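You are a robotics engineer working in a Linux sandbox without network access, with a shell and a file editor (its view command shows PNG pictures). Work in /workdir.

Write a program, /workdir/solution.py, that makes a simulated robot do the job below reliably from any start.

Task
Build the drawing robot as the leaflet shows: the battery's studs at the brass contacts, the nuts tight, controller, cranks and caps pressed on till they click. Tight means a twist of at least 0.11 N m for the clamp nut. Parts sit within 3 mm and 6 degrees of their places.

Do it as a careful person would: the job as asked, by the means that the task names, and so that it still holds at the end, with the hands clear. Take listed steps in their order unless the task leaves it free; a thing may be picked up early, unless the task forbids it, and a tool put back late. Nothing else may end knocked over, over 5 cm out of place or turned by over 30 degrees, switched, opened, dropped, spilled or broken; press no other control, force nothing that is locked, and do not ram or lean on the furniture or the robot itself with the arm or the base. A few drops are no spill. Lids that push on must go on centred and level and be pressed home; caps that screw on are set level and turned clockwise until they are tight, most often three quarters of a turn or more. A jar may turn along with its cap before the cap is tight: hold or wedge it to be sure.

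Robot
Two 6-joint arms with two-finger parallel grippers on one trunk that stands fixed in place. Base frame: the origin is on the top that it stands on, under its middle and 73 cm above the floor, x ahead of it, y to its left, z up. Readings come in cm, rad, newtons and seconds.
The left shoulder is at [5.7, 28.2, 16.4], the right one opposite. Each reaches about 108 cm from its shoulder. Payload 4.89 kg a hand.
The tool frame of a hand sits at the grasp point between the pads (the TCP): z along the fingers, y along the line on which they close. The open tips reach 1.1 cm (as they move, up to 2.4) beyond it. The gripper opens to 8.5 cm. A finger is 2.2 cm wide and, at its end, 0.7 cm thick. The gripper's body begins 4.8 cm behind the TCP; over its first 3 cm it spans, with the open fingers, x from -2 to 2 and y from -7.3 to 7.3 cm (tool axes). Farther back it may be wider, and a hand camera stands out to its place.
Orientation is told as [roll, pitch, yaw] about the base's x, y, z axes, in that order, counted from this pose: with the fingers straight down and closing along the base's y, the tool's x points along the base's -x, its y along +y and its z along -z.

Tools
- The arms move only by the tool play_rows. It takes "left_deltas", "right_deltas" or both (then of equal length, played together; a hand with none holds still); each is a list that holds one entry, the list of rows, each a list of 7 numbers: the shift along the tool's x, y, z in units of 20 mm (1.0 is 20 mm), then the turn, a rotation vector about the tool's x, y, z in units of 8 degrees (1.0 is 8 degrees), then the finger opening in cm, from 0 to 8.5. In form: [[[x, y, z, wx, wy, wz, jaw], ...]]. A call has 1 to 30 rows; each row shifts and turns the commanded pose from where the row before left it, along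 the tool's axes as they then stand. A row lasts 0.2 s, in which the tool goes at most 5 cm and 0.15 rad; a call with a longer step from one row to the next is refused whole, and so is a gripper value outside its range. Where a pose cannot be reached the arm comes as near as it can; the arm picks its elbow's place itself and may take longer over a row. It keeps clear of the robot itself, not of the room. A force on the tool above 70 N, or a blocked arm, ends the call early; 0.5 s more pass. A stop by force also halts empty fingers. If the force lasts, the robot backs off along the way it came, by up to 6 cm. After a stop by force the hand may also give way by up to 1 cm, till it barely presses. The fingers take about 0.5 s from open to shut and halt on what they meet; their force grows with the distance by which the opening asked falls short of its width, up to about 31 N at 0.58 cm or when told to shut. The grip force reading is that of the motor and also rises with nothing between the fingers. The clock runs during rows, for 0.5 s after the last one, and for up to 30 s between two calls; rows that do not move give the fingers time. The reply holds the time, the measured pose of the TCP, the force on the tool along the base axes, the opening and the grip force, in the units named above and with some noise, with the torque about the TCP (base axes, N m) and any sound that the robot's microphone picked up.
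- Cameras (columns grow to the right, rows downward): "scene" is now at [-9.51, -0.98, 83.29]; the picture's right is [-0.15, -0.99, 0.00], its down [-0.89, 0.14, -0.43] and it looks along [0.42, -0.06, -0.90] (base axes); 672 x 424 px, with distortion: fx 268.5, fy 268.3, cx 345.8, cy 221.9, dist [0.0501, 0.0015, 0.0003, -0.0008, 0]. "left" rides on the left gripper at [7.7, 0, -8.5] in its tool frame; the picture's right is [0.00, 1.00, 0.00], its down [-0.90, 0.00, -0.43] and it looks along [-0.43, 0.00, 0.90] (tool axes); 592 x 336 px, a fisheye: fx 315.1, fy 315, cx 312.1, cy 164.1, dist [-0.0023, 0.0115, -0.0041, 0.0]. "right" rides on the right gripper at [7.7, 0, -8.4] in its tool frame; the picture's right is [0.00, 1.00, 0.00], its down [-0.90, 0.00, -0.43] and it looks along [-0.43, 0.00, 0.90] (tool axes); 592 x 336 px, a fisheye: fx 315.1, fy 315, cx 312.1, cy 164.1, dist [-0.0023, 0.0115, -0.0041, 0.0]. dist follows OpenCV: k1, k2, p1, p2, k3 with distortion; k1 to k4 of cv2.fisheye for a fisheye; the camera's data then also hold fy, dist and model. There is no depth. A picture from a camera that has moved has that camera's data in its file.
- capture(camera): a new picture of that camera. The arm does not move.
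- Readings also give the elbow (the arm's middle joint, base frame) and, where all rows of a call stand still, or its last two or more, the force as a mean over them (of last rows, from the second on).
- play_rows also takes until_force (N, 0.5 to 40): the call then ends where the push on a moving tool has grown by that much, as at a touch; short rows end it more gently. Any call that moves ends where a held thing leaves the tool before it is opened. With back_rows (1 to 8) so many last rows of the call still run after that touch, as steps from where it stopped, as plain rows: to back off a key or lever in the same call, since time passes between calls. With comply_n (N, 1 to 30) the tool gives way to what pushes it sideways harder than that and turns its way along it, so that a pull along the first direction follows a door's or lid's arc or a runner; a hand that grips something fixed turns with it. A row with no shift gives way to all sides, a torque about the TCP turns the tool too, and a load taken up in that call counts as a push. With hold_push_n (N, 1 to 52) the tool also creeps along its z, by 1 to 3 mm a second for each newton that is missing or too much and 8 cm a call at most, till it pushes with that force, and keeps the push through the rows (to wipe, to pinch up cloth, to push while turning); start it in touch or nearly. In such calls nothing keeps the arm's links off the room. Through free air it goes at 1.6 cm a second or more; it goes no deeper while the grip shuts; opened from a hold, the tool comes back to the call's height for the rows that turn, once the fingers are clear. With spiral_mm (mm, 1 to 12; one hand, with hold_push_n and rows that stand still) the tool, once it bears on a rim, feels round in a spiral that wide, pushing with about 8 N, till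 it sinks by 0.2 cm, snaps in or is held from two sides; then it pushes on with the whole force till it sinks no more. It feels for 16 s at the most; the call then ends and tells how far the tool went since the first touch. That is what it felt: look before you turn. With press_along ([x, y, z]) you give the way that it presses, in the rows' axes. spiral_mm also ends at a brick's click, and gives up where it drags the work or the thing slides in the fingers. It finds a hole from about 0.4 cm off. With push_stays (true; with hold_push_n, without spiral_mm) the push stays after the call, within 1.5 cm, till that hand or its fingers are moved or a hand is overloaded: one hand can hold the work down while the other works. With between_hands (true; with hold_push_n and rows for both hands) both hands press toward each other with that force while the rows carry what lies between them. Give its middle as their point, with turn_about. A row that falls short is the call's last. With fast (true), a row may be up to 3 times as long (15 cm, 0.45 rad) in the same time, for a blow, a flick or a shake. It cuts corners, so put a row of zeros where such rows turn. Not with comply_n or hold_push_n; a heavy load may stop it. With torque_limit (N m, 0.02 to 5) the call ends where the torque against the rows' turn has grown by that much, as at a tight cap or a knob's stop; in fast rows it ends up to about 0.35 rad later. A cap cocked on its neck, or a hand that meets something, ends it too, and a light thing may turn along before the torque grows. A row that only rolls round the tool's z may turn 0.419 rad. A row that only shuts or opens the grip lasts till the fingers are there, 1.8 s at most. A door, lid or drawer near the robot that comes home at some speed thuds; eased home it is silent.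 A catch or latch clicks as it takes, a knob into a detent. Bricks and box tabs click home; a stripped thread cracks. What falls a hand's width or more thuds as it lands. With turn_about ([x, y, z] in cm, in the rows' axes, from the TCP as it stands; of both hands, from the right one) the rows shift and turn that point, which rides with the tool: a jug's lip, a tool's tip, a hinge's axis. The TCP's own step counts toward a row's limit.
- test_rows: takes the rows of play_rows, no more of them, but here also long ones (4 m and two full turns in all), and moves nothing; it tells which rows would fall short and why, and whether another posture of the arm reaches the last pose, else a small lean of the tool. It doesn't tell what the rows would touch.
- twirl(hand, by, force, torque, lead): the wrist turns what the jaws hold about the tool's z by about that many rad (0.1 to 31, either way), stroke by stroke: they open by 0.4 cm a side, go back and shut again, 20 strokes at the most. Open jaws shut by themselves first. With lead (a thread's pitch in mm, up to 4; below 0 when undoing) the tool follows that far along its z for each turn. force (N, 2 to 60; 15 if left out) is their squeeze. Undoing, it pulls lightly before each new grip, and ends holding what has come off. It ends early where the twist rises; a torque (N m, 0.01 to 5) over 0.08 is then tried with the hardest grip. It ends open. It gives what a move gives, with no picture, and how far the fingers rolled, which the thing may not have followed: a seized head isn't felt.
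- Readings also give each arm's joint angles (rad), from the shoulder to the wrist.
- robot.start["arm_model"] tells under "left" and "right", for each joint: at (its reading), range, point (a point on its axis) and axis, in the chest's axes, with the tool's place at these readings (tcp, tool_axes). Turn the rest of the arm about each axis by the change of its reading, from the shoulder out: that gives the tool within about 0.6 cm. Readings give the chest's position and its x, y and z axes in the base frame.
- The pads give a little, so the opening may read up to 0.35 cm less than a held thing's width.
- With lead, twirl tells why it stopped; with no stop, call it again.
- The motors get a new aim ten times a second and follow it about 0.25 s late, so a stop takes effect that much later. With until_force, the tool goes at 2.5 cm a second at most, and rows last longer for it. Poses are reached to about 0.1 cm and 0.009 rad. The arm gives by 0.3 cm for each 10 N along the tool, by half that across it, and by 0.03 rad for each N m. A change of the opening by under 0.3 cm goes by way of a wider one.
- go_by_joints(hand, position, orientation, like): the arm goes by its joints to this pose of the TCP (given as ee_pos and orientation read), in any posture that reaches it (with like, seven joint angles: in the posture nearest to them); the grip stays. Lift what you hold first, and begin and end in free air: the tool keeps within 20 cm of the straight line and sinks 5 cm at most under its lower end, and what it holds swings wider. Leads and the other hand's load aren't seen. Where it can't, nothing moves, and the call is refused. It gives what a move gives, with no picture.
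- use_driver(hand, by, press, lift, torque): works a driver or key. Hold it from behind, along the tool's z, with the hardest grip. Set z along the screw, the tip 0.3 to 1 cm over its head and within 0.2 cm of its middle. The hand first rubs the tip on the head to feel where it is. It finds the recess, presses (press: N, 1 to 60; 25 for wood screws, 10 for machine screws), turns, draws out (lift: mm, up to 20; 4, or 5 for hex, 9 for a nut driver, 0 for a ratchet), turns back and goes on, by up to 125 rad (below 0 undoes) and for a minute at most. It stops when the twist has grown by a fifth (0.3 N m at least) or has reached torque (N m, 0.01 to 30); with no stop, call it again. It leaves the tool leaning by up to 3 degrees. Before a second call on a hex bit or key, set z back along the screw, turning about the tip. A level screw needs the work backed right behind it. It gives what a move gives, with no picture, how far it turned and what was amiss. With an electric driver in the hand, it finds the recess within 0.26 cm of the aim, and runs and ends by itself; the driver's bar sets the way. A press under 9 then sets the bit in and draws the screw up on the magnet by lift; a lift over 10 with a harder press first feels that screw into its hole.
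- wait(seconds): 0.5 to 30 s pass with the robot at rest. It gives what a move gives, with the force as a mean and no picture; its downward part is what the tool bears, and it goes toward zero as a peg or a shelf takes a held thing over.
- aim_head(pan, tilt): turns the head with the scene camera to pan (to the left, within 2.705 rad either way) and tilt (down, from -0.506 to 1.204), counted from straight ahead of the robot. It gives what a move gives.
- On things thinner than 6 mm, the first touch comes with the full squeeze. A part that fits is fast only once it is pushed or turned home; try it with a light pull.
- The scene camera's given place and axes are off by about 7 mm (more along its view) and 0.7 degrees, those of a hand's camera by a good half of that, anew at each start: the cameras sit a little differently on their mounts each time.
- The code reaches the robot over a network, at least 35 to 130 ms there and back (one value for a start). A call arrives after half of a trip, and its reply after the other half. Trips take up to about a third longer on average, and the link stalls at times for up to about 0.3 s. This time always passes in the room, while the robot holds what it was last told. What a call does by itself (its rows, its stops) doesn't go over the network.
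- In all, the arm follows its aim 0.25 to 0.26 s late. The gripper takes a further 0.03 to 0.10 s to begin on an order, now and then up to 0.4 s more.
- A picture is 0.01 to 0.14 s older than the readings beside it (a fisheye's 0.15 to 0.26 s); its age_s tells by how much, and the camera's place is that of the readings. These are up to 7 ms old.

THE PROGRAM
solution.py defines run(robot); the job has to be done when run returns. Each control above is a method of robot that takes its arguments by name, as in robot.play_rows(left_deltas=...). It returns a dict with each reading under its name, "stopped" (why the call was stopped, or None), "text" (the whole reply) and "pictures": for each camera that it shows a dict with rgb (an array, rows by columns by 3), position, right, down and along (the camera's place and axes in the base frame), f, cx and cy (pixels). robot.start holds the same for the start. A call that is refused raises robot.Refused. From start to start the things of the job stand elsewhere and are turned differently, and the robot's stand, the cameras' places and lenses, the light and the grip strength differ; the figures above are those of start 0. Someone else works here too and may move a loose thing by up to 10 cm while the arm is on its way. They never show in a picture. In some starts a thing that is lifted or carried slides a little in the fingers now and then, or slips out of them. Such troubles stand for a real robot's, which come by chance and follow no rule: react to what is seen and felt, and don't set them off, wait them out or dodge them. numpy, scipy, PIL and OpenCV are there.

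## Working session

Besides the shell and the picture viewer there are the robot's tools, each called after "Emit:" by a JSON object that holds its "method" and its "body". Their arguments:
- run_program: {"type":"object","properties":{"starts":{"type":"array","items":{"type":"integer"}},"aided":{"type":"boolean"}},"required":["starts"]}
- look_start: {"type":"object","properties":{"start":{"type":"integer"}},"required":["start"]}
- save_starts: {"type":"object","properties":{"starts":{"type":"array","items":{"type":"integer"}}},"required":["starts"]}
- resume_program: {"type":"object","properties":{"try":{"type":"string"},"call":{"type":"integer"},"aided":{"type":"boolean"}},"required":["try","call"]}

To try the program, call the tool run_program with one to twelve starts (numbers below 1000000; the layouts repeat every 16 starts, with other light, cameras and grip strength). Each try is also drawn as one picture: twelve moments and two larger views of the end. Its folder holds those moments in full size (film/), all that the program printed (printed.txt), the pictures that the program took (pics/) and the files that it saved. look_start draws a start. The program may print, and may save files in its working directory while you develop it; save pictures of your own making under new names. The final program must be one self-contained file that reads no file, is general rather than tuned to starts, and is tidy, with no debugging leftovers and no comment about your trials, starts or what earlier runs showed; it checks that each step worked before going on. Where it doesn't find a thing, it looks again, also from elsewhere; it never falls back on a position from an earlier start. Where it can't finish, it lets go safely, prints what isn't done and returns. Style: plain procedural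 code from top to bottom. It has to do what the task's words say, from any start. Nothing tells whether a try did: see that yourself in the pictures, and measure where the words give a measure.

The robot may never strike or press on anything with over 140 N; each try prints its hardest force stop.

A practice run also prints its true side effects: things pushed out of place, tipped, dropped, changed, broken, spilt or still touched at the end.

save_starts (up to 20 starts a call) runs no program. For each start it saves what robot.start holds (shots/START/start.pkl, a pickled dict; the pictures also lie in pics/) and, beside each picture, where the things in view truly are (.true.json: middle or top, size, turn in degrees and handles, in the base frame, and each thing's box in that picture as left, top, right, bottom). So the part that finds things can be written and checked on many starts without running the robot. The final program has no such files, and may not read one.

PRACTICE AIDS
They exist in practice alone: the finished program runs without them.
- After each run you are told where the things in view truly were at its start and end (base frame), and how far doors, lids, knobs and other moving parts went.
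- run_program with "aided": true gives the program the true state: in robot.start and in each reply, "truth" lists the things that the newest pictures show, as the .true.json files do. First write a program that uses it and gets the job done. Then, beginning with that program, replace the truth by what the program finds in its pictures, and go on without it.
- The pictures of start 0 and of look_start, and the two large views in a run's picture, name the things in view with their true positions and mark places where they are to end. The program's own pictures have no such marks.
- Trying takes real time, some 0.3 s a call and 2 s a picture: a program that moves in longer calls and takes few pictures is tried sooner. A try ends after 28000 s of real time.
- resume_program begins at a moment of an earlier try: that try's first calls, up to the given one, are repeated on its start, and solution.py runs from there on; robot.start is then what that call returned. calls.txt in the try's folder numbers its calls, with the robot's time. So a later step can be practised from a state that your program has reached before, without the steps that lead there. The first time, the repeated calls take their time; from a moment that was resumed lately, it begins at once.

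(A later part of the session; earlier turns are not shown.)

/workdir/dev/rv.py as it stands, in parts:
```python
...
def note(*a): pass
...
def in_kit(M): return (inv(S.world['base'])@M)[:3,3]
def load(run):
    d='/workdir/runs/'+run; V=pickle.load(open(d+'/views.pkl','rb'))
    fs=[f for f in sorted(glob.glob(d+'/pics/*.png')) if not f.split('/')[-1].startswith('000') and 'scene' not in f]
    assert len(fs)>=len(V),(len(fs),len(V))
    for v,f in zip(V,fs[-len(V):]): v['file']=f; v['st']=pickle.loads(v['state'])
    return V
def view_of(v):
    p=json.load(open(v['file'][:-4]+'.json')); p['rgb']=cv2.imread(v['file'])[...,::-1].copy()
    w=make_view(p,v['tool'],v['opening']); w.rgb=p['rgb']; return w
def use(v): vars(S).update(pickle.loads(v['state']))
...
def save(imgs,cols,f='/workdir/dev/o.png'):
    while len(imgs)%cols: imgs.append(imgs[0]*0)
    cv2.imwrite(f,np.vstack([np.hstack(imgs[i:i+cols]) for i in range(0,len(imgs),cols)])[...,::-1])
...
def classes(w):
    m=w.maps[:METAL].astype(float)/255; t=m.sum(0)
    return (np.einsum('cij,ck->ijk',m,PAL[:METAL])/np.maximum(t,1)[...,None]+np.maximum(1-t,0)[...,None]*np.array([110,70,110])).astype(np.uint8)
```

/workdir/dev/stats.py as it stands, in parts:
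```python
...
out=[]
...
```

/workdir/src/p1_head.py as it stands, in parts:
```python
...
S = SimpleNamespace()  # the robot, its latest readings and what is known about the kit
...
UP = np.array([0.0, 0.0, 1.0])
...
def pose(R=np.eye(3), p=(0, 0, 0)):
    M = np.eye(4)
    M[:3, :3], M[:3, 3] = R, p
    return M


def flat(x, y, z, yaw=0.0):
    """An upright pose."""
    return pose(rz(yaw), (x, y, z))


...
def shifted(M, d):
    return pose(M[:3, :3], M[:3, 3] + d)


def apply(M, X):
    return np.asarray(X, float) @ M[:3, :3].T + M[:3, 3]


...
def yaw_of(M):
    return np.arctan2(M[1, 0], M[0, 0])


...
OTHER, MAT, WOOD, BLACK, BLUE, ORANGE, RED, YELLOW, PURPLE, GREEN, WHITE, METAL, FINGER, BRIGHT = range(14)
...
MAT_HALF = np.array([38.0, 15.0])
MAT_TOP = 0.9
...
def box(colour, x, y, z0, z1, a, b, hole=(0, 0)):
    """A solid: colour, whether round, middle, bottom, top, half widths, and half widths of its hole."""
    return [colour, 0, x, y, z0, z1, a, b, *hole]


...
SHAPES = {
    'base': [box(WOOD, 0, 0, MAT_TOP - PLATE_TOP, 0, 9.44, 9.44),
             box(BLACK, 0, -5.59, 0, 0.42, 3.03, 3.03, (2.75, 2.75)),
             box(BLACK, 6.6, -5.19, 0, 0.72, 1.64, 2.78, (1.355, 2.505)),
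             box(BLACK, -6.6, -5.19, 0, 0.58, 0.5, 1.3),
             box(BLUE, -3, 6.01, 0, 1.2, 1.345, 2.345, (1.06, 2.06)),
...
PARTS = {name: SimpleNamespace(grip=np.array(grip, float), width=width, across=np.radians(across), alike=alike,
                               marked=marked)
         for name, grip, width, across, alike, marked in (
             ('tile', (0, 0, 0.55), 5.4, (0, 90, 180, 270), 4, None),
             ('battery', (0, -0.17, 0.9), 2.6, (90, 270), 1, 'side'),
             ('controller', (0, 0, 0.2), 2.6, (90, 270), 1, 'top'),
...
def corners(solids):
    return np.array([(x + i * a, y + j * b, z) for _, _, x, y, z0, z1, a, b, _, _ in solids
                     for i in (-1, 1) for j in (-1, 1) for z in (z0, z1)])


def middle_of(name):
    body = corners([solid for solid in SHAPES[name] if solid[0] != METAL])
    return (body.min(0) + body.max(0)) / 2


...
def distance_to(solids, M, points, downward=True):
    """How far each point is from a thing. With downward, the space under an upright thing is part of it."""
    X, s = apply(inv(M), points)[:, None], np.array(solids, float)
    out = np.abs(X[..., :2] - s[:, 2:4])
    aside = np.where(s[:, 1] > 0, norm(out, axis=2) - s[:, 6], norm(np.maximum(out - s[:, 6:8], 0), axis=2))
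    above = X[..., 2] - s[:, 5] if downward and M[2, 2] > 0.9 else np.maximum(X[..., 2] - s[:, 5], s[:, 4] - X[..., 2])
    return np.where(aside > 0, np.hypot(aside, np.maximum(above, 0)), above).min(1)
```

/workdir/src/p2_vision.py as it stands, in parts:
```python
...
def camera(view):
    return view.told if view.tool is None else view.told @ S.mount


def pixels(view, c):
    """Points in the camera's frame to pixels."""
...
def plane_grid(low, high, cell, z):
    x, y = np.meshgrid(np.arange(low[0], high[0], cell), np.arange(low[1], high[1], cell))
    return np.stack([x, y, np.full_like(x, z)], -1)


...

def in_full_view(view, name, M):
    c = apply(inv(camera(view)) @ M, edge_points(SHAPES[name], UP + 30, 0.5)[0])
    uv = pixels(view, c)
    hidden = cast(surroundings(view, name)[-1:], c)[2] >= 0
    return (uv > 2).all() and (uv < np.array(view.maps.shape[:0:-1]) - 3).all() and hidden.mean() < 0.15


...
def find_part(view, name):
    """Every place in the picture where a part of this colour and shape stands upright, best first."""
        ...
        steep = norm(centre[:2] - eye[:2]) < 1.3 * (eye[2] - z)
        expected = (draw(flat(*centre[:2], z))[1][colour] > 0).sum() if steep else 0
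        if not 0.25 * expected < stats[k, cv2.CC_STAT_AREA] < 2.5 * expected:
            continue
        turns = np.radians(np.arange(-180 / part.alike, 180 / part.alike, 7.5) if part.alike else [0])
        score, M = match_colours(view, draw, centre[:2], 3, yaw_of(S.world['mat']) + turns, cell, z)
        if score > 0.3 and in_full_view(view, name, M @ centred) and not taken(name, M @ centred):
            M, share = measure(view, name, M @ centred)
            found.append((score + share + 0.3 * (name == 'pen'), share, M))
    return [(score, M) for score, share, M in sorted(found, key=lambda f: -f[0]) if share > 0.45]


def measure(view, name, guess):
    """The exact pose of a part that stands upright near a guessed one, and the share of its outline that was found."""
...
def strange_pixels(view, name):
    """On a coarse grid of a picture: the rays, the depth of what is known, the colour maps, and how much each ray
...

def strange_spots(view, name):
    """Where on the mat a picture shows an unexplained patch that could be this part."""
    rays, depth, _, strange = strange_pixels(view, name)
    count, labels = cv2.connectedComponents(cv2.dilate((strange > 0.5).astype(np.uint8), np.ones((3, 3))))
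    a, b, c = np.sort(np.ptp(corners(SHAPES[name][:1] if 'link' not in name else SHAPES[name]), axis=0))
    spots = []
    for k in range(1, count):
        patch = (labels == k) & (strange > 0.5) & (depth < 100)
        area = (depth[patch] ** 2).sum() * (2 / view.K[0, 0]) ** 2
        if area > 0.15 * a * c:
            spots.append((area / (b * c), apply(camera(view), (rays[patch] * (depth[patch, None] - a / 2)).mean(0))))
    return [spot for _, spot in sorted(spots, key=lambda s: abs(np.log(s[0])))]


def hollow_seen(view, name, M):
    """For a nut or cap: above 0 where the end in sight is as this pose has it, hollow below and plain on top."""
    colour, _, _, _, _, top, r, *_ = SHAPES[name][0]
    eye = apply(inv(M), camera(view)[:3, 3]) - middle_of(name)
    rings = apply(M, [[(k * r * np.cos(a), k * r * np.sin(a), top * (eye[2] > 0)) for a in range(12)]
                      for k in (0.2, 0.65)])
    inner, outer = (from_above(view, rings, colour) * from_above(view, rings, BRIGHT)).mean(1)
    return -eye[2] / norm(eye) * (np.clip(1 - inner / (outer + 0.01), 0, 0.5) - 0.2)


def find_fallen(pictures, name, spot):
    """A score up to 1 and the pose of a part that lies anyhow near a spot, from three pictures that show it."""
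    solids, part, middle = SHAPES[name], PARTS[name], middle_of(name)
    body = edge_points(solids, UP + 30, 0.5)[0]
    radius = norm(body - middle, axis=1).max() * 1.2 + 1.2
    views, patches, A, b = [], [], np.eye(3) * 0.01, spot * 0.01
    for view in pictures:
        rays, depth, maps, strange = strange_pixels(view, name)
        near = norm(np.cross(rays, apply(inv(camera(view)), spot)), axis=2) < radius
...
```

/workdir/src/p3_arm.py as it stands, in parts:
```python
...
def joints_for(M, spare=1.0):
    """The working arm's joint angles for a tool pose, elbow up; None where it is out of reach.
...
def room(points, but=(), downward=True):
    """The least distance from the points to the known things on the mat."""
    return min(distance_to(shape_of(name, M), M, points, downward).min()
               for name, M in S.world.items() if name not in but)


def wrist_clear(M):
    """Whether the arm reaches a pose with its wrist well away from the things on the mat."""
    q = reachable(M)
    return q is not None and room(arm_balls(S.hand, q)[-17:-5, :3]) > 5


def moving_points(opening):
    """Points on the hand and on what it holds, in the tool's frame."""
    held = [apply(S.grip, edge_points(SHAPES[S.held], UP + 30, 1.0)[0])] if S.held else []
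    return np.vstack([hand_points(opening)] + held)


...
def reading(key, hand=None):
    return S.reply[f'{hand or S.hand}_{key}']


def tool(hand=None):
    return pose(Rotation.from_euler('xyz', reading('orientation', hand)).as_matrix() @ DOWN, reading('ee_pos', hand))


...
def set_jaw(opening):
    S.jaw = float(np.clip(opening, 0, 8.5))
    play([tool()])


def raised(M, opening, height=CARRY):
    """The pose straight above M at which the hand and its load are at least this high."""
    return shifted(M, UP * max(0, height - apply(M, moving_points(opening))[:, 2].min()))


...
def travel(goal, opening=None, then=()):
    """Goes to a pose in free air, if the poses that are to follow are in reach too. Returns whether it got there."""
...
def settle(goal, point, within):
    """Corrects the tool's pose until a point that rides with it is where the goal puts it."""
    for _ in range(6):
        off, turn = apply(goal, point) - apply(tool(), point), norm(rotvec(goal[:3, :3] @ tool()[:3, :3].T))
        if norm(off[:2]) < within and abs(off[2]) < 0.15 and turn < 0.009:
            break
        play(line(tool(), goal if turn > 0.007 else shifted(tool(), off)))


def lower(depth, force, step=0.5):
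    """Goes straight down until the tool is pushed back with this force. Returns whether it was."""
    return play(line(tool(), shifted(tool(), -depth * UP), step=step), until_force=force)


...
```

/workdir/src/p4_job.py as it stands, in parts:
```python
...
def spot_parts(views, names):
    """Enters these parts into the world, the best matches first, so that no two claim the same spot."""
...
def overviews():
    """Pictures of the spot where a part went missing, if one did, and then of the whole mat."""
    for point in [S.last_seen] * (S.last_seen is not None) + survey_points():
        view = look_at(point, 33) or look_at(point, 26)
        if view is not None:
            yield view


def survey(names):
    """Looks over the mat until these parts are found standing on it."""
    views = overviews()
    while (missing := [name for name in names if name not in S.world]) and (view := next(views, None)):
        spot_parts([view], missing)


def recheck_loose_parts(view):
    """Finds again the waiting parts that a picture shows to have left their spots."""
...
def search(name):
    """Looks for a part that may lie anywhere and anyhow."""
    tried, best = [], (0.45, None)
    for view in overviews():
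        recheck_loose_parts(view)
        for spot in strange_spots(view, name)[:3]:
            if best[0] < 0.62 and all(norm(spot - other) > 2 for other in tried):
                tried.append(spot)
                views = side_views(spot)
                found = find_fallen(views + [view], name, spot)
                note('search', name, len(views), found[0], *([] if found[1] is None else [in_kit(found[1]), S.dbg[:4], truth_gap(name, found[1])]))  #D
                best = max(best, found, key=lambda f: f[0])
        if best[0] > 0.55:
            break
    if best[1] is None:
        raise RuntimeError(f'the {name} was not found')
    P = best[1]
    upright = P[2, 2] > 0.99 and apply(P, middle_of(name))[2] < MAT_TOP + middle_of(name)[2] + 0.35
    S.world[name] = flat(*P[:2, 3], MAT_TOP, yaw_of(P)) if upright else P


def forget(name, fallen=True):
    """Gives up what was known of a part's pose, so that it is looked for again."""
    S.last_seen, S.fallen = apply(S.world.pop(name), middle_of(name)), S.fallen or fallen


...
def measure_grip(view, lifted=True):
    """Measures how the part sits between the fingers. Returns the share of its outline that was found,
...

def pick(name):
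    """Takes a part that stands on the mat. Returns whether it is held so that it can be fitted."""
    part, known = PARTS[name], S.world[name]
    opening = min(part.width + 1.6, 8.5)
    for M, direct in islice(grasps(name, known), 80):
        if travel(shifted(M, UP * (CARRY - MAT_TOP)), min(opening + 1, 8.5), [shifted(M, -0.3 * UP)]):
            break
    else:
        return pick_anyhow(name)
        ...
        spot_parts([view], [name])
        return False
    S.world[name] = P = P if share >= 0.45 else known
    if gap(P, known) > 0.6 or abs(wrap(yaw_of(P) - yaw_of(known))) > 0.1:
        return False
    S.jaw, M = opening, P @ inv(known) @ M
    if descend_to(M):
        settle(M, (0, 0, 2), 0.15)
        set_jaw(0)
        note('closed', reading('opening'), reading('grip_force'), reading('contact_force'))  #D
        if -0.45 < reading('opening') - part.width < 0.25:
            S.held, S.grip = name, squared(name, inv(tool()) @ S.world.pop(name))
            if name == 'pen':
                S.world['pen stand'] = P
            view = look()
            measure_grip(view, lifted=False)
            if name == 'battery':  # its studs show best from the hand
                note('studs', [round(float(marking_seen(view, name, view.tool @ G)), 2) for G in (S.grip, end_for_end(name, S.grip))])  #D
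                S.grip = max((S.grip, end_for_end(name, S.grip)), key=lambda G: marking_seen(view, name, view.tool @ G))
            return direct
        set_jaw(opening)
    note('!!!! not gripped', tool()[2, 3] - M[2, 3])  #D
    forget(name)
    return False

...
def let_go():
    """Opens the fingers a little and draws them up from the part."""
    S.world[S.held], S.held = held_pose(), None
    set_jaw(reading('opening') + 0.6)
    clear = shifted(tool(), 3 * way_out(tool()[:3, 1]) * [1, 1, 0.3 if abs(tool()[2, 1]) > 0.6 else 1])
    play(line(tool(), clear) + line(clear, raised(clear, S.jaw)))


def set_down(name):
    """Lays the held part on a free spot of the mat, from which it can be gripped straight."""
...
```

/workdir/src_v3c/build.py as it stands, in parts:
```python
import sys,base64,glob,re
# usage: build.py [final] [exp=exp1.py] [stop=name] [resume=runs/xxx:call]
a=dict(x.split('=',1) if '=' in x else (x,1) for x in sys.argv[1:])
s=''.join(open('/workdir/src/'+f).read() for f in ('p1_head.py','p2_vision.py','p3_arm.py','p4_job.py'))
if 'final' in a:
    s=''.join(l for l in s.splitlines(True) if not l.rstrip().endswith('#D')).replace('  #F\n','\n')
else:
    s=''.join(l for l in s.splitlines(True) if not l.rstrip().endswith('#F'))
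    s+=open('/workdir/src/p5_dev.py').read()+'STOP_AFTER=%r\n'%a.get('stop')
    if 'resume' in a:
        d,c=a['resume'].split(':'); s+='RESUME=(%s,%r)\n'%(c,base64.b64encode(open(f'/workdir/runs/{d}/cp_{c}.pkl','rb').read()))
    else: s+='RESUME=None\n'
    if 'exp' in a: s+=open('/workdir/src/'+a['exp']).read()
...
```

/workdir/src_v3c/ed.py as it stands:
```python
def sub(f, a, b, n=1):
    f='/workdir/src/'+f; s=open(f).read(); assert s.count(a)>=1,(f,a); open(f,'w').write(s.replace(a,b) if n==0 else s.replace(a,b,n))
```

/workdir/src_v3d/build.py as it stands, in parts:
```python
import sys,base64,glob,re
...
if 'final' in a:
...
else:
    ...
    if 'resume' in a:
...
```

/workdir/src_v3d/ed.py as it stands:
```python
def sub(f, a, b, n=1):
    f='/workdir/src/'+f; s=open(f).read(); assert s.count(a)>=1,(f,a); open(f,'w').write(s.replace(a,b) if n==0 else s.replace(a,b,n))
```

View /workdir/dev/o.png

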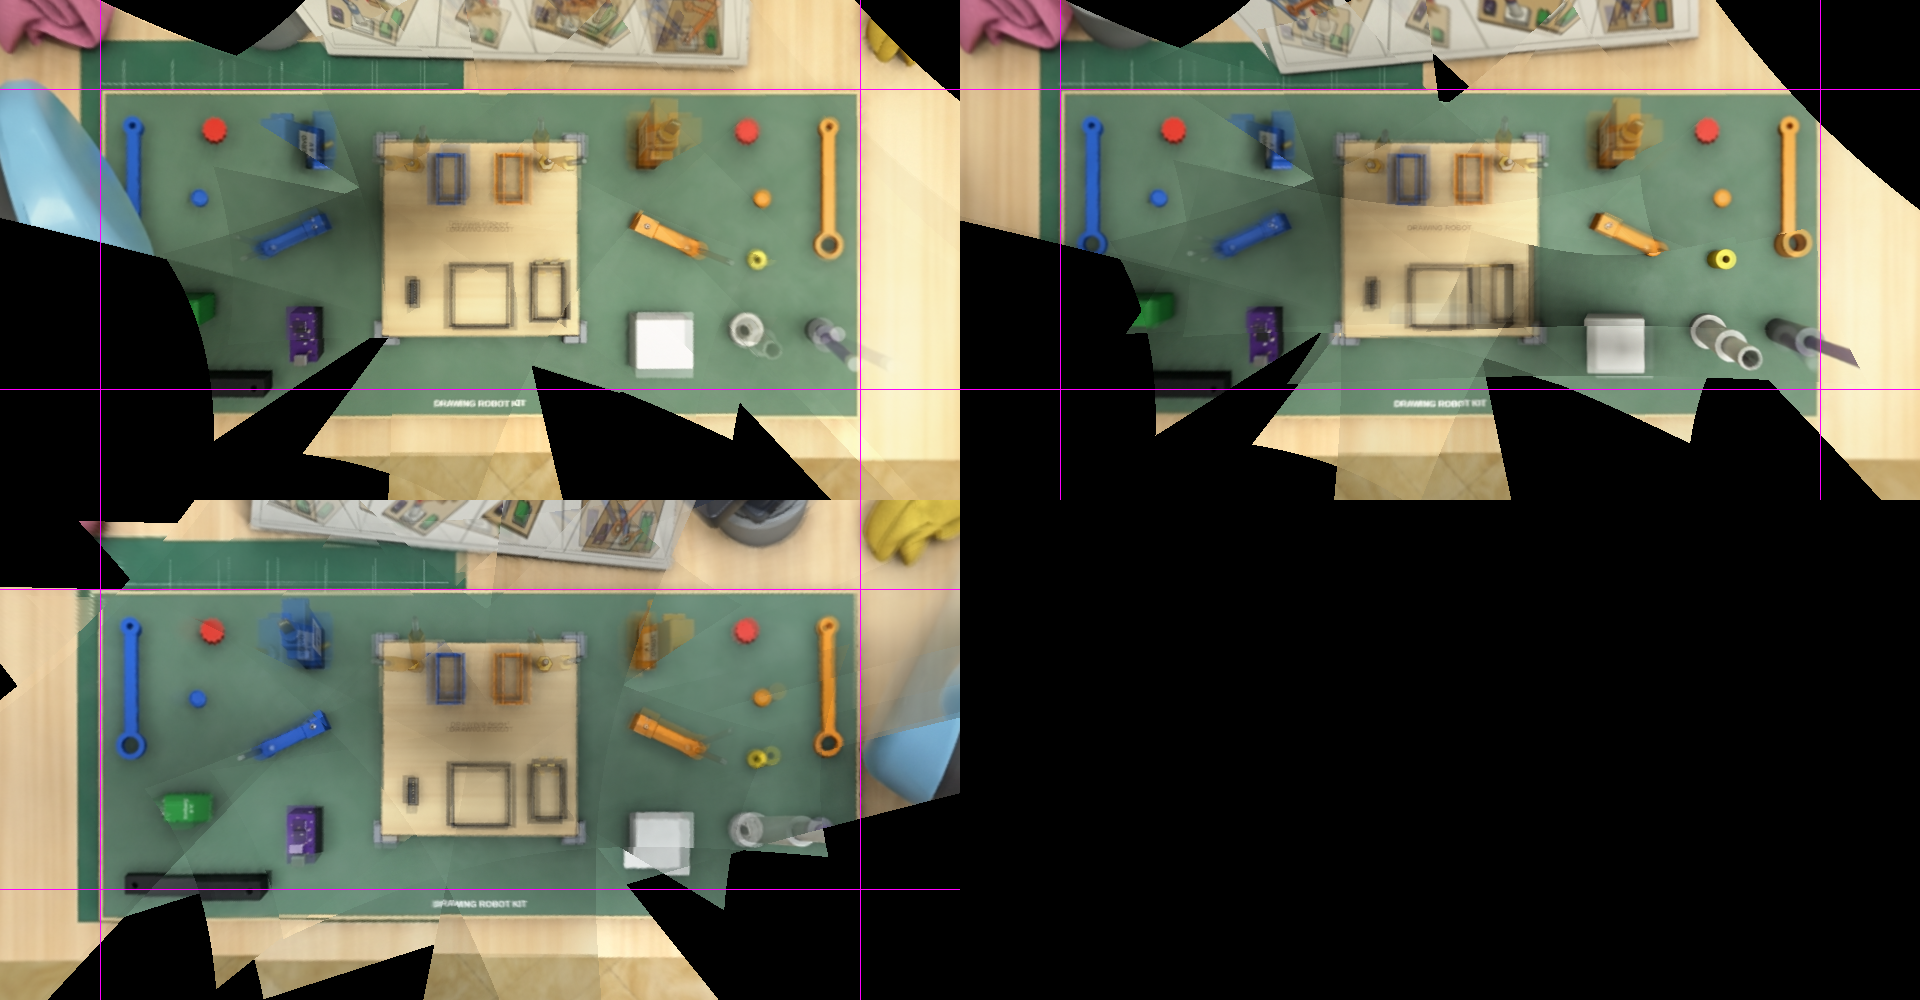

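```bash
cd /workdir/src; grep -n "MAT_HALF\|'mat'\|MAT_TOP" p*.py | grep -v "^p5" | cut -c1-170
```

```text
p1_head.py:85:MAT_HALF = np.array([38.0, 15.0])
p1_head.py:86:MAT_TOP = 0.9
p1_head.py:138:    'base': [box(WOOD, 0, 0, MAT_TOP - PLATE_TOP, 0, 9.44, 9.44),
p1_head.py:147:    'mat': [box(MAT, 0, 0, -MAT_TOP, 0, *MAT_HALF)],
p1_head.py:193:    in_stand = name == 'pen' and M[2, 2] > 0.95 and M[2, 3] < MAT_TOP + 0.5
p2_vision.py:302:    colour, body, middle, z = solids[0][0], corners(solids), middle_of(name), MAT_TOP
p2_vision.py:314:    area = apply(S.world['mat'], plane_grid(-MAT_HALF - 10, MAT_HALF + (10, 3), cell, 0))
p2_vision.py:326:        score, M = match_colours(view, draw, centre[:2], 3, yaw_of(S.world['mat']) + turns, cell, z)
p2_vision.py:410:        return both / either / max(1, 0.7 + MAT_TOP - apply(M, body)[:, 2].min())
p3_arm.py:76:    _, back, height = apply(inv(S.world['mat']), balls[:, :3]).T
p4_job.py:4:    S.world['base'], S.world['mat'] = M, shifted(M, (MAT_TOP - PLATE_TOP) * UP)
p4_job.py:62:    near_side = np.sign(apply(inv(S.world['mat']), tool()[:3, 3])[0])
p4_job.py:64:    return [apply(S.world['mat'], (x * near_side, y, 0)) for x, y in spots]
p4_job.py:126:    upright = P[2, 2] > 0.99 and apply(P, middle_of(name))[2] < MAT_TOP + middle_of(name)[2] + 0.35
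p4_job.py:127:    S.world[name] = flat(*P[:2, 3], MAT_TOP, yaw_of(P)) if upright else P
p4_job.py:219:            q = joints_for(shifted(M, UP * (CARRY - MAT_TOP)))
p4_job.py:228:        elif reachable(M) is not None and reachable(shifted(M, UP * (CARRY - MAT_TOP))) is not None:
p4_job.py:230:            space = room(points, [name, 'mat'])
p4_job.py:231:            if space > 0.15 and points[20:, 2].min() > MAT_TOP + 0.3:
p4_job.py:278:        if travel(shifted(M, UP * (CARRY - MAT_TOP)), min(opening + 1, 8.5), [shifted(M, -0.3 * UP)]):
p4_job.py:354:        if joints_for(M) is None or apply(M, hand)[:, 2].min() < MAT_TOP + 0.1:
p4_job.py:410:    foot, mat, options = apply(mirror(S.hand), S.foot), S.world['mat'], []
p4_job.py:412:    spots = [spot for spot in spots if room([spot], ['mat']) > 1.5]
p4_job.py:416:        if joints_for(M) is not None and (np.abs(apply(inv(mat) @ M, body)[:, :2]) < MAT_HALF - 2).all():
p4_job.py:420:        if room(apply(M, body), ['mat']) < clear or room(apply(M, hand), ['mat']) < clear / 3.5:
p4_job.py:686:        standing = S.world[name][2, 2] > 0.999 and abs(S.world[name][2, 3] - MAT_TOP) < 0.01
p4_job.py:725:            lower(tool()[2, 3] - MAT_TOP, 3)
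```

```bash
cd /workdir/src; cat > e2.py <<'E'
from ed import sub
H,V,A,J='p1_head.py','p2_vision.py','p3_arm.py','p4_job.py'
sub(H,"MAT_HALF = np.array([38.0, 15.0])\n","MAT_MIDDLE = np.array([0, -1.55])  # from the middle of the base\nMAT_HALF = np.array([37.7, 16.05])\n")
sub(H,"""    'mat': [box(MAT, 0, 0, -MAT_TOP, 0, *MAT_HALF)],
""","""    'mat': [box(MAT, *MAT_MIDDLE, -MAT_TOP, 0, *MAT_HALF), box(OTHER, 0, -2.5, -6, -MAT_TOP, 50, 19.5)],  # on its table
""")
sub(H,"""    return np.where(aside > 0, np.hypot(aside, np.maximum(above, 0)), above).min(1)
""","""    return np.where(aside > 0, np.hypot(aside, np.maximum(above, 0)), above).min(1)


def over_ground(points):
    \"\"\"The least height of the points over the mat or the table beside it.\"\"\"
    return distance_to(SHAPES['mat'], S.world['mat'], points).min()
""")
sub(V,"plane_grid(-MAT_HALF - 10, MAT_HALF + (10, 3), cell, 0)","plane_grid(MAT_MIDDLE - MAT_HALF - 8, MAT_MIDDLE + MAT_HALF + (8, 3), cell, 0)")
sub(V,"max(1, 0.7 + MAT_TOP - apply(M, body)[:, 2].min())","max(1, 0.7 - over_ground(apply(M, body)))")
s=open(V).read(); i=s.index('def strange_spots'); j=s.index('def hollow_seen')
open(V,'w').write(s[:i]+'''def strange_spots(view, name):
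    """Where a picture shows an unexplained patch that could be this part, on the mat or on the table beside it."""
    rays, depth, _, strange = strange_pixels(view, name)
    a, b, c = np.sort(np.ptp(corners(SHAPES[name][:1] if 'link' not in name else SHAPES[name]), axis=0))
    height, spots = apply(camera(view), rays * depth[..., None])[..., 2], []
    for beside, most in ((False, np.inf), (True, 2.5 * b * c)):
        shown = (strange > 0.5) & (depth < 100) & ((height < 0.01) == beside)
        count, labels = cv2.connectedComponents(cv2.dilate(shown.astype(np.uint8), np.ones((3, 3))))
        for k in range(1, count):
            patch = shown & (labels == k)
            area = (depth[patch] ** 2).sum() * (2 / view.K[0, 0]) ** 2
            if 0.15 * a * c < area < most:
                spot = apply(camera(view), (rays[patch] * (depth[patch, None] - a / 2)).mean(0))
                spots.append((abs(np.log(area / (b * c))) + beside, spot))
    return [spot for _, spot in sorted(spots, key=lambda s: s[0])]


'''+s[j:])
sub(A,"""        if norm(off[:2]) < within and abs(off[2]) < 0.15 and turn < 0.009:
""","""        if norm(off[:2]) < within and abs(off[2]) < 0.15 and turn < 0.009 or norm(reading('contact_force')) > 6:
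""")
sub(A,'''"""Corrects the tool's pose until a point that rides with it is where the goal puts it."""''',
'''"""Corrects the tool's pose until a point that rides with it is where the goal puts it, or something resists."""''')
sub(J,"""    tried, best = [], (0.45, None)
    for view in overviews():
        recheck_loose_parts(view)
""","""    seen, tried, best = [], [], (0.45, None)
    for view in overviews():
        seen.append(view)
        recheck_loose_parts(view)
""")
sub(J,"""        if best[0] > 0.55:
            break
    if best[1] is None:
        raise RuntimeError(f'the {name} was not found')
    P = best[1]
    upright = P[2, 2] > 0.99 and apply(P, middle_of(name))[2] < MAT_TOP + middle_of(name)[2] + 0.35
    S.world[name] = flat(*P[:2, 3], MAT_TOP, yaw_of(P)) if upright else P
""","""        if best[0] > 0.55:
            break
    else:
        spot_parts(seen, [name])
        if name in S.world:
            return
    P = best[1]
    if P is None:
        raise RuntimeError(f'the {name} was not found')
    standing = P[2, 2] > 0.99 and -0.5 < (apply(P, middle_of(name)) - middle_of(name))[2] - MAT_TOP < 0.35
    S.world[name] = flat(*P[:2, 3], MAT_TOP, yaw_of(P)) if standing else P
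""")
sub(J,"apply(M, hand)[:, 2].min() < MAT_TOP + 0.1","over_ground(apply(M, hand)) < 0.1")
sub(J,"""        if joints_for(M) is not None and (np.abs(apply(inv(mat) @ M, body)[:, :2]) < MAT_HALF - 2).all():
""","""        if joints_for(M) is not None and (np.abs(apply(inv(mat) @ M, body)[:, :2] - MAT_MIDDLE) < MAT_HALF - 2).all():
""")
sub(J,"def pick(name):","""def squeeze(width):
    \"\"\"Shuts the fingers on a part. Returns whether they met anything.

    Fingers reach further down as they shut, so they first feel whether a wide part is there.\"\"\"
    if width > 4:
        set_jaw(width - 1.5)
        if reading('opening') < width - 1.3:
            return False
    set_jaw(0)
    note('closed', reading('opening'), reading('grip_force'), reading('contact_force'))  #D
    return reading('opening') > max(0.35, 0.5 * width)


def pick(name):""")
sub(J,"""        set_jaw(0)
        note('closed', reading('opening'), reading('grip_force'), reading('contact_force'))  #D
        if -0.45 < reading('opening') - part.width < 0.25:
""","""        if squeeze(part.width) and -0.45 < reading('opening') - part.width < 0.25:
""")
sub(J,"""        set_jaw(0)
        note('closed', reading('opening'), reading('contact_force'), (inv(M) @ tool())[:3, 3].round(2))  #D
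        if reading('opening') > max(0.35, 0.5 * width):
""","""        if squeeze(width):
""")
sub(J,"""            measure_grip(view, lifted=False)
            if name == 'battery':""","""            if measure_grip(view, lifted=False)[0] < 0.3 and part.alike and not S.fallen:
                note('!!!! gripped askew')  #D
                let_go()
                forget(name)
                return False
            if name == 'battery':""")
E
PYTHONPATH=. python3 e2.py; python3 build.py; cd ../dev; cat > t73.py <<'E'
from rv import *
import collections, multiprocessing as mp
cv2.setNumThreads(1)
def job(run):
    V=load(run); out=[]
    k=[i for i,v in enumerate(V) if len(v['st']['world'])>=19][0]
    for v in V[5:7]:
        w=view_of(v); use(V[k]); S.held=None
        for n in PARTS:
            M=S.world[n]; c=apply(M,middle_of(n))
            for s in strange_spots(w,n)[:3]:
                if norm(s-c)>5: out.append((n,tuple(in_kit(pose(p=s)).round(0).astype(int).tolist())))
    return out
if __name__=='__main__':
    V=load('023_start319')
    for v in V:
        if v['call']>=190:
            use(v); w=view_of(v); print(v['call'], [in_kit(pose(p=s)).round(1) for s in strange_spots(w,'bar')])
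    runs=sorted(os.path.basename(d) for d in glob.glob('/workdir/runs/02[13]_*'))
    with mp.Pool(2) as p: R=p.map(job,runs,1)
    C=collections.defaultdict(list)
    for o in R:
        for n,s in o: C[n].append(s)
    for n,v in C.items(): print(n,len(v),'of',2*len(runs),'views', v[:8])
E
python3 t73.py
```

```text
1765 lines
190 []
193 [array([-21.6, -15.1,  -0.4])]
196 []
199 [array([-19.1, -15.6,  -0.6])]
202 []
205 []
208 [array([-21.8, -15.7,  -0.4])]
211 [array([-22. , -15.8,  -0.5])]
214 [array([-26.8, -15.4,  -0.4])]
217 []multiprocessing.pool.RemoteTraceback: 
"""
Traceback (most recent call last):
  File "/workdir/dev/t73.py", line 6, in job
    k=[i for i,v in enumerate(V) if len(v['st']['world'])>=19][0]
      ~~~~~~~~~~~~~~~~~~~~~~~~~~~~~~~~~~~~~~~~~~~~~~~~~~~~~~~~^^^
IndexError: list index out of range
"""

The above exception was the direct cause of the following exception:

Traceback (most recent call last):
  File "/workdir/dev/t73.py", line 20, in <module>
    with mp.Pool(2) as p: R=p.map(job,runs,1)
                            ~~~~~^^^^^^^^^^^^
IndexError: list index out of range
```

```bash
cd /workdir/dev; sed -i "s/k=\[i for i,v in enumerate(V) if len(v\['st'\]\['world'\])>=19\]\[0\]/k=max(range(22),key=lambda i:len(V[i]['st']['world'])-i*0.01)/; s/M=S.world\[n\]; c=/M=S.world.get(n,np.eye(4)); c=/" t73.py; python3 t73.py | tail -n +11; grep -c spot ../runs/023_*/log.txt | tr '\n' ' '; grep -h 'spot spacer' ../runs/02[13]_*/log.txt | awk '{print $1":"$5}' | tr '\n' ' '; ./lg 023_start309 296 340 140
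```

```text
tile 75 of 44 views [(-26, -14, 1), (-17, -7, 1), (0, -17, 0), (1, -1, 0), (-7, -7, 1), (0, -6, 0), (-27, -14, 1), (-17, -7, 0)]
battery 2 of 44 views [(-32, 16, -1), (-28, 16, -1)]
controller 31 of 44 views [(-4, 6, 1), (27, -10, 4), (9, 6, 0), (35, -1, -1), (26, -9, 4), (27, -10, 4), (-4, 6, 1), (35, -1, -1)]
blue servo 20 of 44 views [(-36, -3, 0), (-37, 6, 0), (-35, -3, 0), (-37, 6, 0), (-35, -3, 0), (-37, 6, 0), (-35, -2, 0), (-37, 6, 0)]
orange crank 28 of 44 views [(8, -19, -1), (27, -2, 0), (4, 15, -1), (27, -2, 0), (21, 16, -1), (27, -2, 0), (28, -2, 0), (28, -2, 0)]
blue crank 21 of 44 views [(-37, 6, 0), (-39, 8, -1), (-37, 6, 0), (-39, 8, -1), (-37, 6, 0), (-36, -3, 0), (-37, 6, 0), (-36, -2, 0)]
carriage 87 of 44 views [(-26, -14, 0), (-17, -7, 0), (0, -17, -1), (35, -1, -1), (-25, -14, 0), (0, -6, 0), (-6, -7, 0), (35, -1, -1)]
blue link 13 of 44 views [(-36, -3, 0), (-39, 8, -1), (-35, -2, 0), (-43, 5, -1), (-35, -2, 0), (-35, -2, 0), (-42, 7, -1), (-36, -3, 0)]
orange cap 28 of 44 views [(8, -19, -1), (27, -2, 0), (4, 15, -1), (27, -2, 0), (21, 16, -1), (27, -2, 0), (28, -2, 0), (28, -2, 1)]
blue cap 20 of 44 views [(-37, 6, 0), (-39, 8, -1), (-37, 6, 0), (-38, 8, -1), (-37, 6, 0), (-36, -3, 0), (-37, 6, 0), (-36, -2, 0)]
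orange servo 20 of 44 views [(27, -2, 1), (27, -2, 1), (27, -2, 1), (28, -2, 1), (27, -2, 1), (27, -2, 1), (28, 4, 0), (27, -2, 1)]
pen 22 of 44 views [(35, -11, 0), (35, -11, 0), (35, -10, 0), (35, -11, 0), (35, -11, 0), (35, -11, 0), (35, -11, 0), (35, -11, 0)]
spacer 8 of 44 views [(18, 0, 0), (17, 10, 2), (27, -2, 0), (17, 10, 3), (35, 10, 0), (19, 12, 1), (27, -2, 0), (28, -2, 0)]
orange link 6 of 44 views [(28, 4, 0), (3, 16, -1), (3, 16, -1), (28, 4, 0), (3, 16, -1), (28, 4, 0)]
bar 3 of 44 views [(-22, -14, -1), (-23, -14, 0), (-22, -14, -1)]
../runs/023_start305/log.txt:17 ../runs/023_start306/log.txt:17 ../runs/023_start307/log.txt:18 ../runs/023_start309/log.txt:17 ../runs/023_start312/log.txt:17 ../runs/023_start314/log.txt:17 ../runs/023_start316/log.txt:17 ../runs/023_start317/log.txt:18 ../runs/023_start318/log.txt:17 ../runs/023_start319/log.txt:16 ../runs/023_start321/log.txt:17 ../runs/023_start331/log.txt:18 22:1.575 22:1.585 22:1.564 22:1.768 22:1.582 22:1.592 22:1.571 22:1.529 22:1.578 22:1.553 23:1.597 22:1.789 23:1.75 22:1.575 22:1.591 22:1.591 22:1.607 22:1.567 22:1.601 333 670s search spacer 3 0.764 [ 27.5 -2.02 -0.87 -128.36] [(0.76, 0), (0.76, 0), (0.73, 2), (0.73, 1)] 
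335 675s grasp spacer True lean 0 dir 67
336 675s measured 0.855 [ 27.48 -2. -0.88 -128.36] 
338 680s closed 1.63 42.3 [0.1, -0.4, 0.5]
339 680s grip 0.80 [-0.08 0. -0.14] 
```

```bash
cd /workdir/dev; grep -L 'spot spacer' ../runs/02[13]_*/log.txt; cat > t74.py <<'E'
from rv import *
imgs=[]
for run in ('023_start309','023_start319','023_start305'):
    V=load(run); n=0
    for v in V[5:16]:
        use(v); w=view_of(v); M=S.world['base']@flat(27.5,-2,-0.88); S.world.pop('spacer',None)
        if in_full_view(w,'spacer',M) and n<4:
            uv=pixels(w,apply(inv(camera(w))@M,(0,0,0.5))); n+=1
            r=find_part(w,'spacer'); x,y=uv.astype(int)
            print(run,v['call'],[round(s,2) for s,_ in r],'share %.2f'%measure(w,'spacer',M)[1],(w.maps[YELLOW,y-12:y+12,x-12:x+12]>128).sum(),(w.maps[ORANGE,y-12:y+12,x-12:x+12]>128).sum())
            for im in (w.rgb,classes(w)): imgs.append(cv2.resize(cv2.getRectSubPix(im,(36,36),tuple(map(float,uv))),None,fx=4,fy=4,interpolation=cv2.INTER_NEAREST))
save(imgs,8)
E
python3 t74.py
```

```text
../runs/021_start206/log.txt
../runs/023_start309/log.txt
../runs/023_start319/log.txt
023_start309 19 [np.float64(1.58)] share 0.78 274 146
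023_start309 28 [] share 1.00 263 166
023_start309 31 [] share 0.88 235 107
023_start309 34 [] share 0.91 263 115
023_start319 19 [np.float64(1.58)] share 0.78 278 149
023_start319 28 [] share 0.97 284 141
023_start319 31 [] share 0.94 247 101
023_start319 34 [] share 0.85 271 176
023_start305 19 [np.float64(1.56)] share 0.78 256 122
023_start305 28 [np.float64(1.57)] share 0.78 281 116
023_start305 34 [np.float64(1.73)] share 0.88 266 99
023_start305 37 [np.float64(1.49), np.float64(0.97)] share 0.64 281 125
```

View /workdir/dev/o.png

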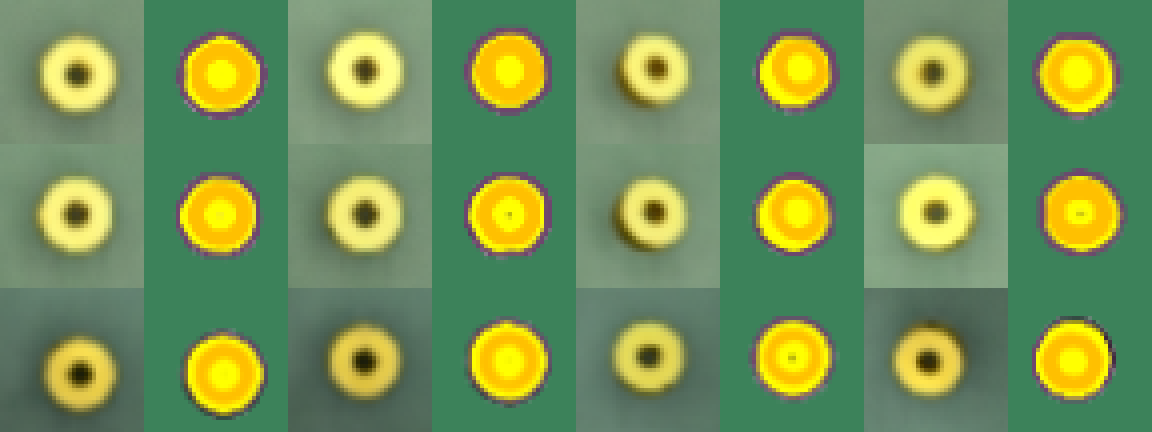

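```bash
cd /workdir/dev; grep -h 'spot orange cap' ../runs/021_start206/log.txt ../runs/023_start3[01]9/log.txt | cut -c1-100; cat > t75.py <<'E'
from rv import *
import collections, multiprocessing as mp
cv2.setNumThreads(1)
NOM={'spacer':(27.5,-2),'orange cap':(28,4),'blue cap':(-28,4),'n1':(-26.5,11),'n2':(26.5,11)}
def job(run):
    V=load(run); out=[]
    for v in V[5:7]:
        w=view_of(v); use(V[7]); S.held=None
        for n in PARTS: S.world.pop(n,None)
        for n in ('spacer','orange cap','blue cap','first nut'):
            for s,M in find_part(w,n):
                p=in_kit(M)[:2]; at=[k for k,q in NOM.items() if norm(p-q)<1.5]
                out.append((n,at[0] if at else 'other',s,hollow_seen(w,n,M)))
    return out
if __name__=='__main__':
    runs=sorted(os.path.basename(d) for d in glob.glob('/workdir/runs/02[123]_*'))
    with mp.Pool(2) as p: R=p.map(job,runs,1)
    C=collections.defaultdict(list)
    for o in R:
        for n,at,s,h in o: C[n,at].append((s,h))
    for k,v in sorted(C.items()): v=np.array(v); print(k,len(v),'score %.2f..%.2f'%(v[:,0].min(),v[:,0].max()),'hollow %.2f..%.2f'%(v[:,1].min(),v[:,1].max()))
E
python3 t75.py
```

```text
22 28s spot orange cap 1.709 [27.46 -2.05 -0.88  0.  ] 
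452 858s spot orange cap 1.793 [27.97  3.95 -0.88  0.  ] 
22 28s spot orange cap 1.676 [27.53 -2.01 -0.88  0.  ] 
461 824s spot orange cap 1.752 [28.    3.97 -0.88  0.  ] 
22 29s spot orange cap 1.666 [27.6  -2.05 -0.88 -0.  ] 
('blue cap', 'blue cap') 27 score 1.43..1.68 hollow 0.19..0.20
('first nut', 'n1') 27 score 1.68..1.82 hollow 0.13..0.17
('first nut', 'n2') 27 score 1.65..1.85 hollow 0.15..0.18
('orange cap', 'orange cap') 27 score 1.66..1.85 hollow 0.20..0.20
('orange cap', 'other') 17 score 1.17..1.31 hollow 0.08..0.13
('orange cap', 'spacer') 25 score 1.30..1.69 hollow -0.30..-0.30
('spacer', 'spacer') 27 score 1.54..1.82 hollow -0.30..-0.30
```

```bash
cd /workdir/src; PYTHONPATH=. python3 - <<'E'
from ed import sub
sub('p2_vision.py',"""            found.append((score + share + 0.3 * (name == 'pen'), share, M))
""","""            score += 2 * min(0, hollow_seen(view, name, M)) if part.marked == 'below' else 0.3 * (name == 'pen')
            found.append((score + share, share, M))
""")
s=open('p2_vision.py').read(); i=s.index('def hollow_seen'); j=s.index('def find_fallen'); f=s[i:j]; s=s[:i]+s[j:]
k=s.index('def in_full_view'); open('p2_vision.py','w').write(s[:k]+f+s[k:])
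E
cat > exp6.py <<'E'


# ---- rehearsal: parts laid on the table beside the mat, long parts gripped off their middle
_mount = mount_part
def lay(name, x, y, tip=False):
    for _ in range(3):
        if name not in S.world: survey([name])
        if pick(name) or S.held: break
    if not S.held: return
    turns = np.radians(np.random.default_rng(K + len(name)).permutation(range(0, 360, 30)))
    for turn in turns:
        M = S.world['mat'] @ flat(x, y, -0.9, turn) @ pose(p=-middle_of(name) * [1, 1, 0]) @ inv(S.grip)
        if tip: M = shifted(M, 0.3 * UP)
        if wrist_clear(M) and room(apply(M, moving_points(3)), ['mat']) > 0.3 and travel(raised(M, 2), None, [M]):
            lower(12, 3); let_go(); forget(name); note('#### LAID', name, x, y); return
    set_down(name)
def mount_part(name):
    global K
    K = int(abs(S.robot.start['pictures']['scene']['position'][0]) * 1000) % 3
    far = 1 if S.hand == 'right' else -1
    spots = {'second nut': [(40.5 * far, 8), (20, -19.5), (-15, 16.3)], 'orange link': [(38.5 * far, 3), (41 * far, 0), (25, -17)],
             'pen': [(41 * far, -5), (40 * far, -8), (36 * far, -15)], 'controller': [(-14, -19), (38 * far, 8), (5, -17.5)],
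             'blue cap': [(-20, 16.3), (-12, -19.5), (40 * far, 2)], 'blue crank': [(-13, -17), (41 * far, 6), (12, -19.5)]}
    if name in spots: lay(name, *spots[name][K], name == 'pen')
    if name in ('bar', 'blue link'):
        part = PARTS[name]; true = part.grip.copy(); d = np.array([(4.0, -4.0, 3.0)[K] * (1 if name == 'bar' else 0.8), 0, 0])
        global squared
        _sq = squared
        def squared(n, G):
            global squared
            G = _sq(n, G) @ pose(p=d); part.grip = true; squared = _sq; note('#### OFF', n, d); return G
        part.grip = true + d
    _mount(name)
E
python3 build.py exp=exp6.py; cd ..; for s in 400 401 402 403 404 405 406 407; do echo; done >/dev/null
```

```text
1799 lines
```

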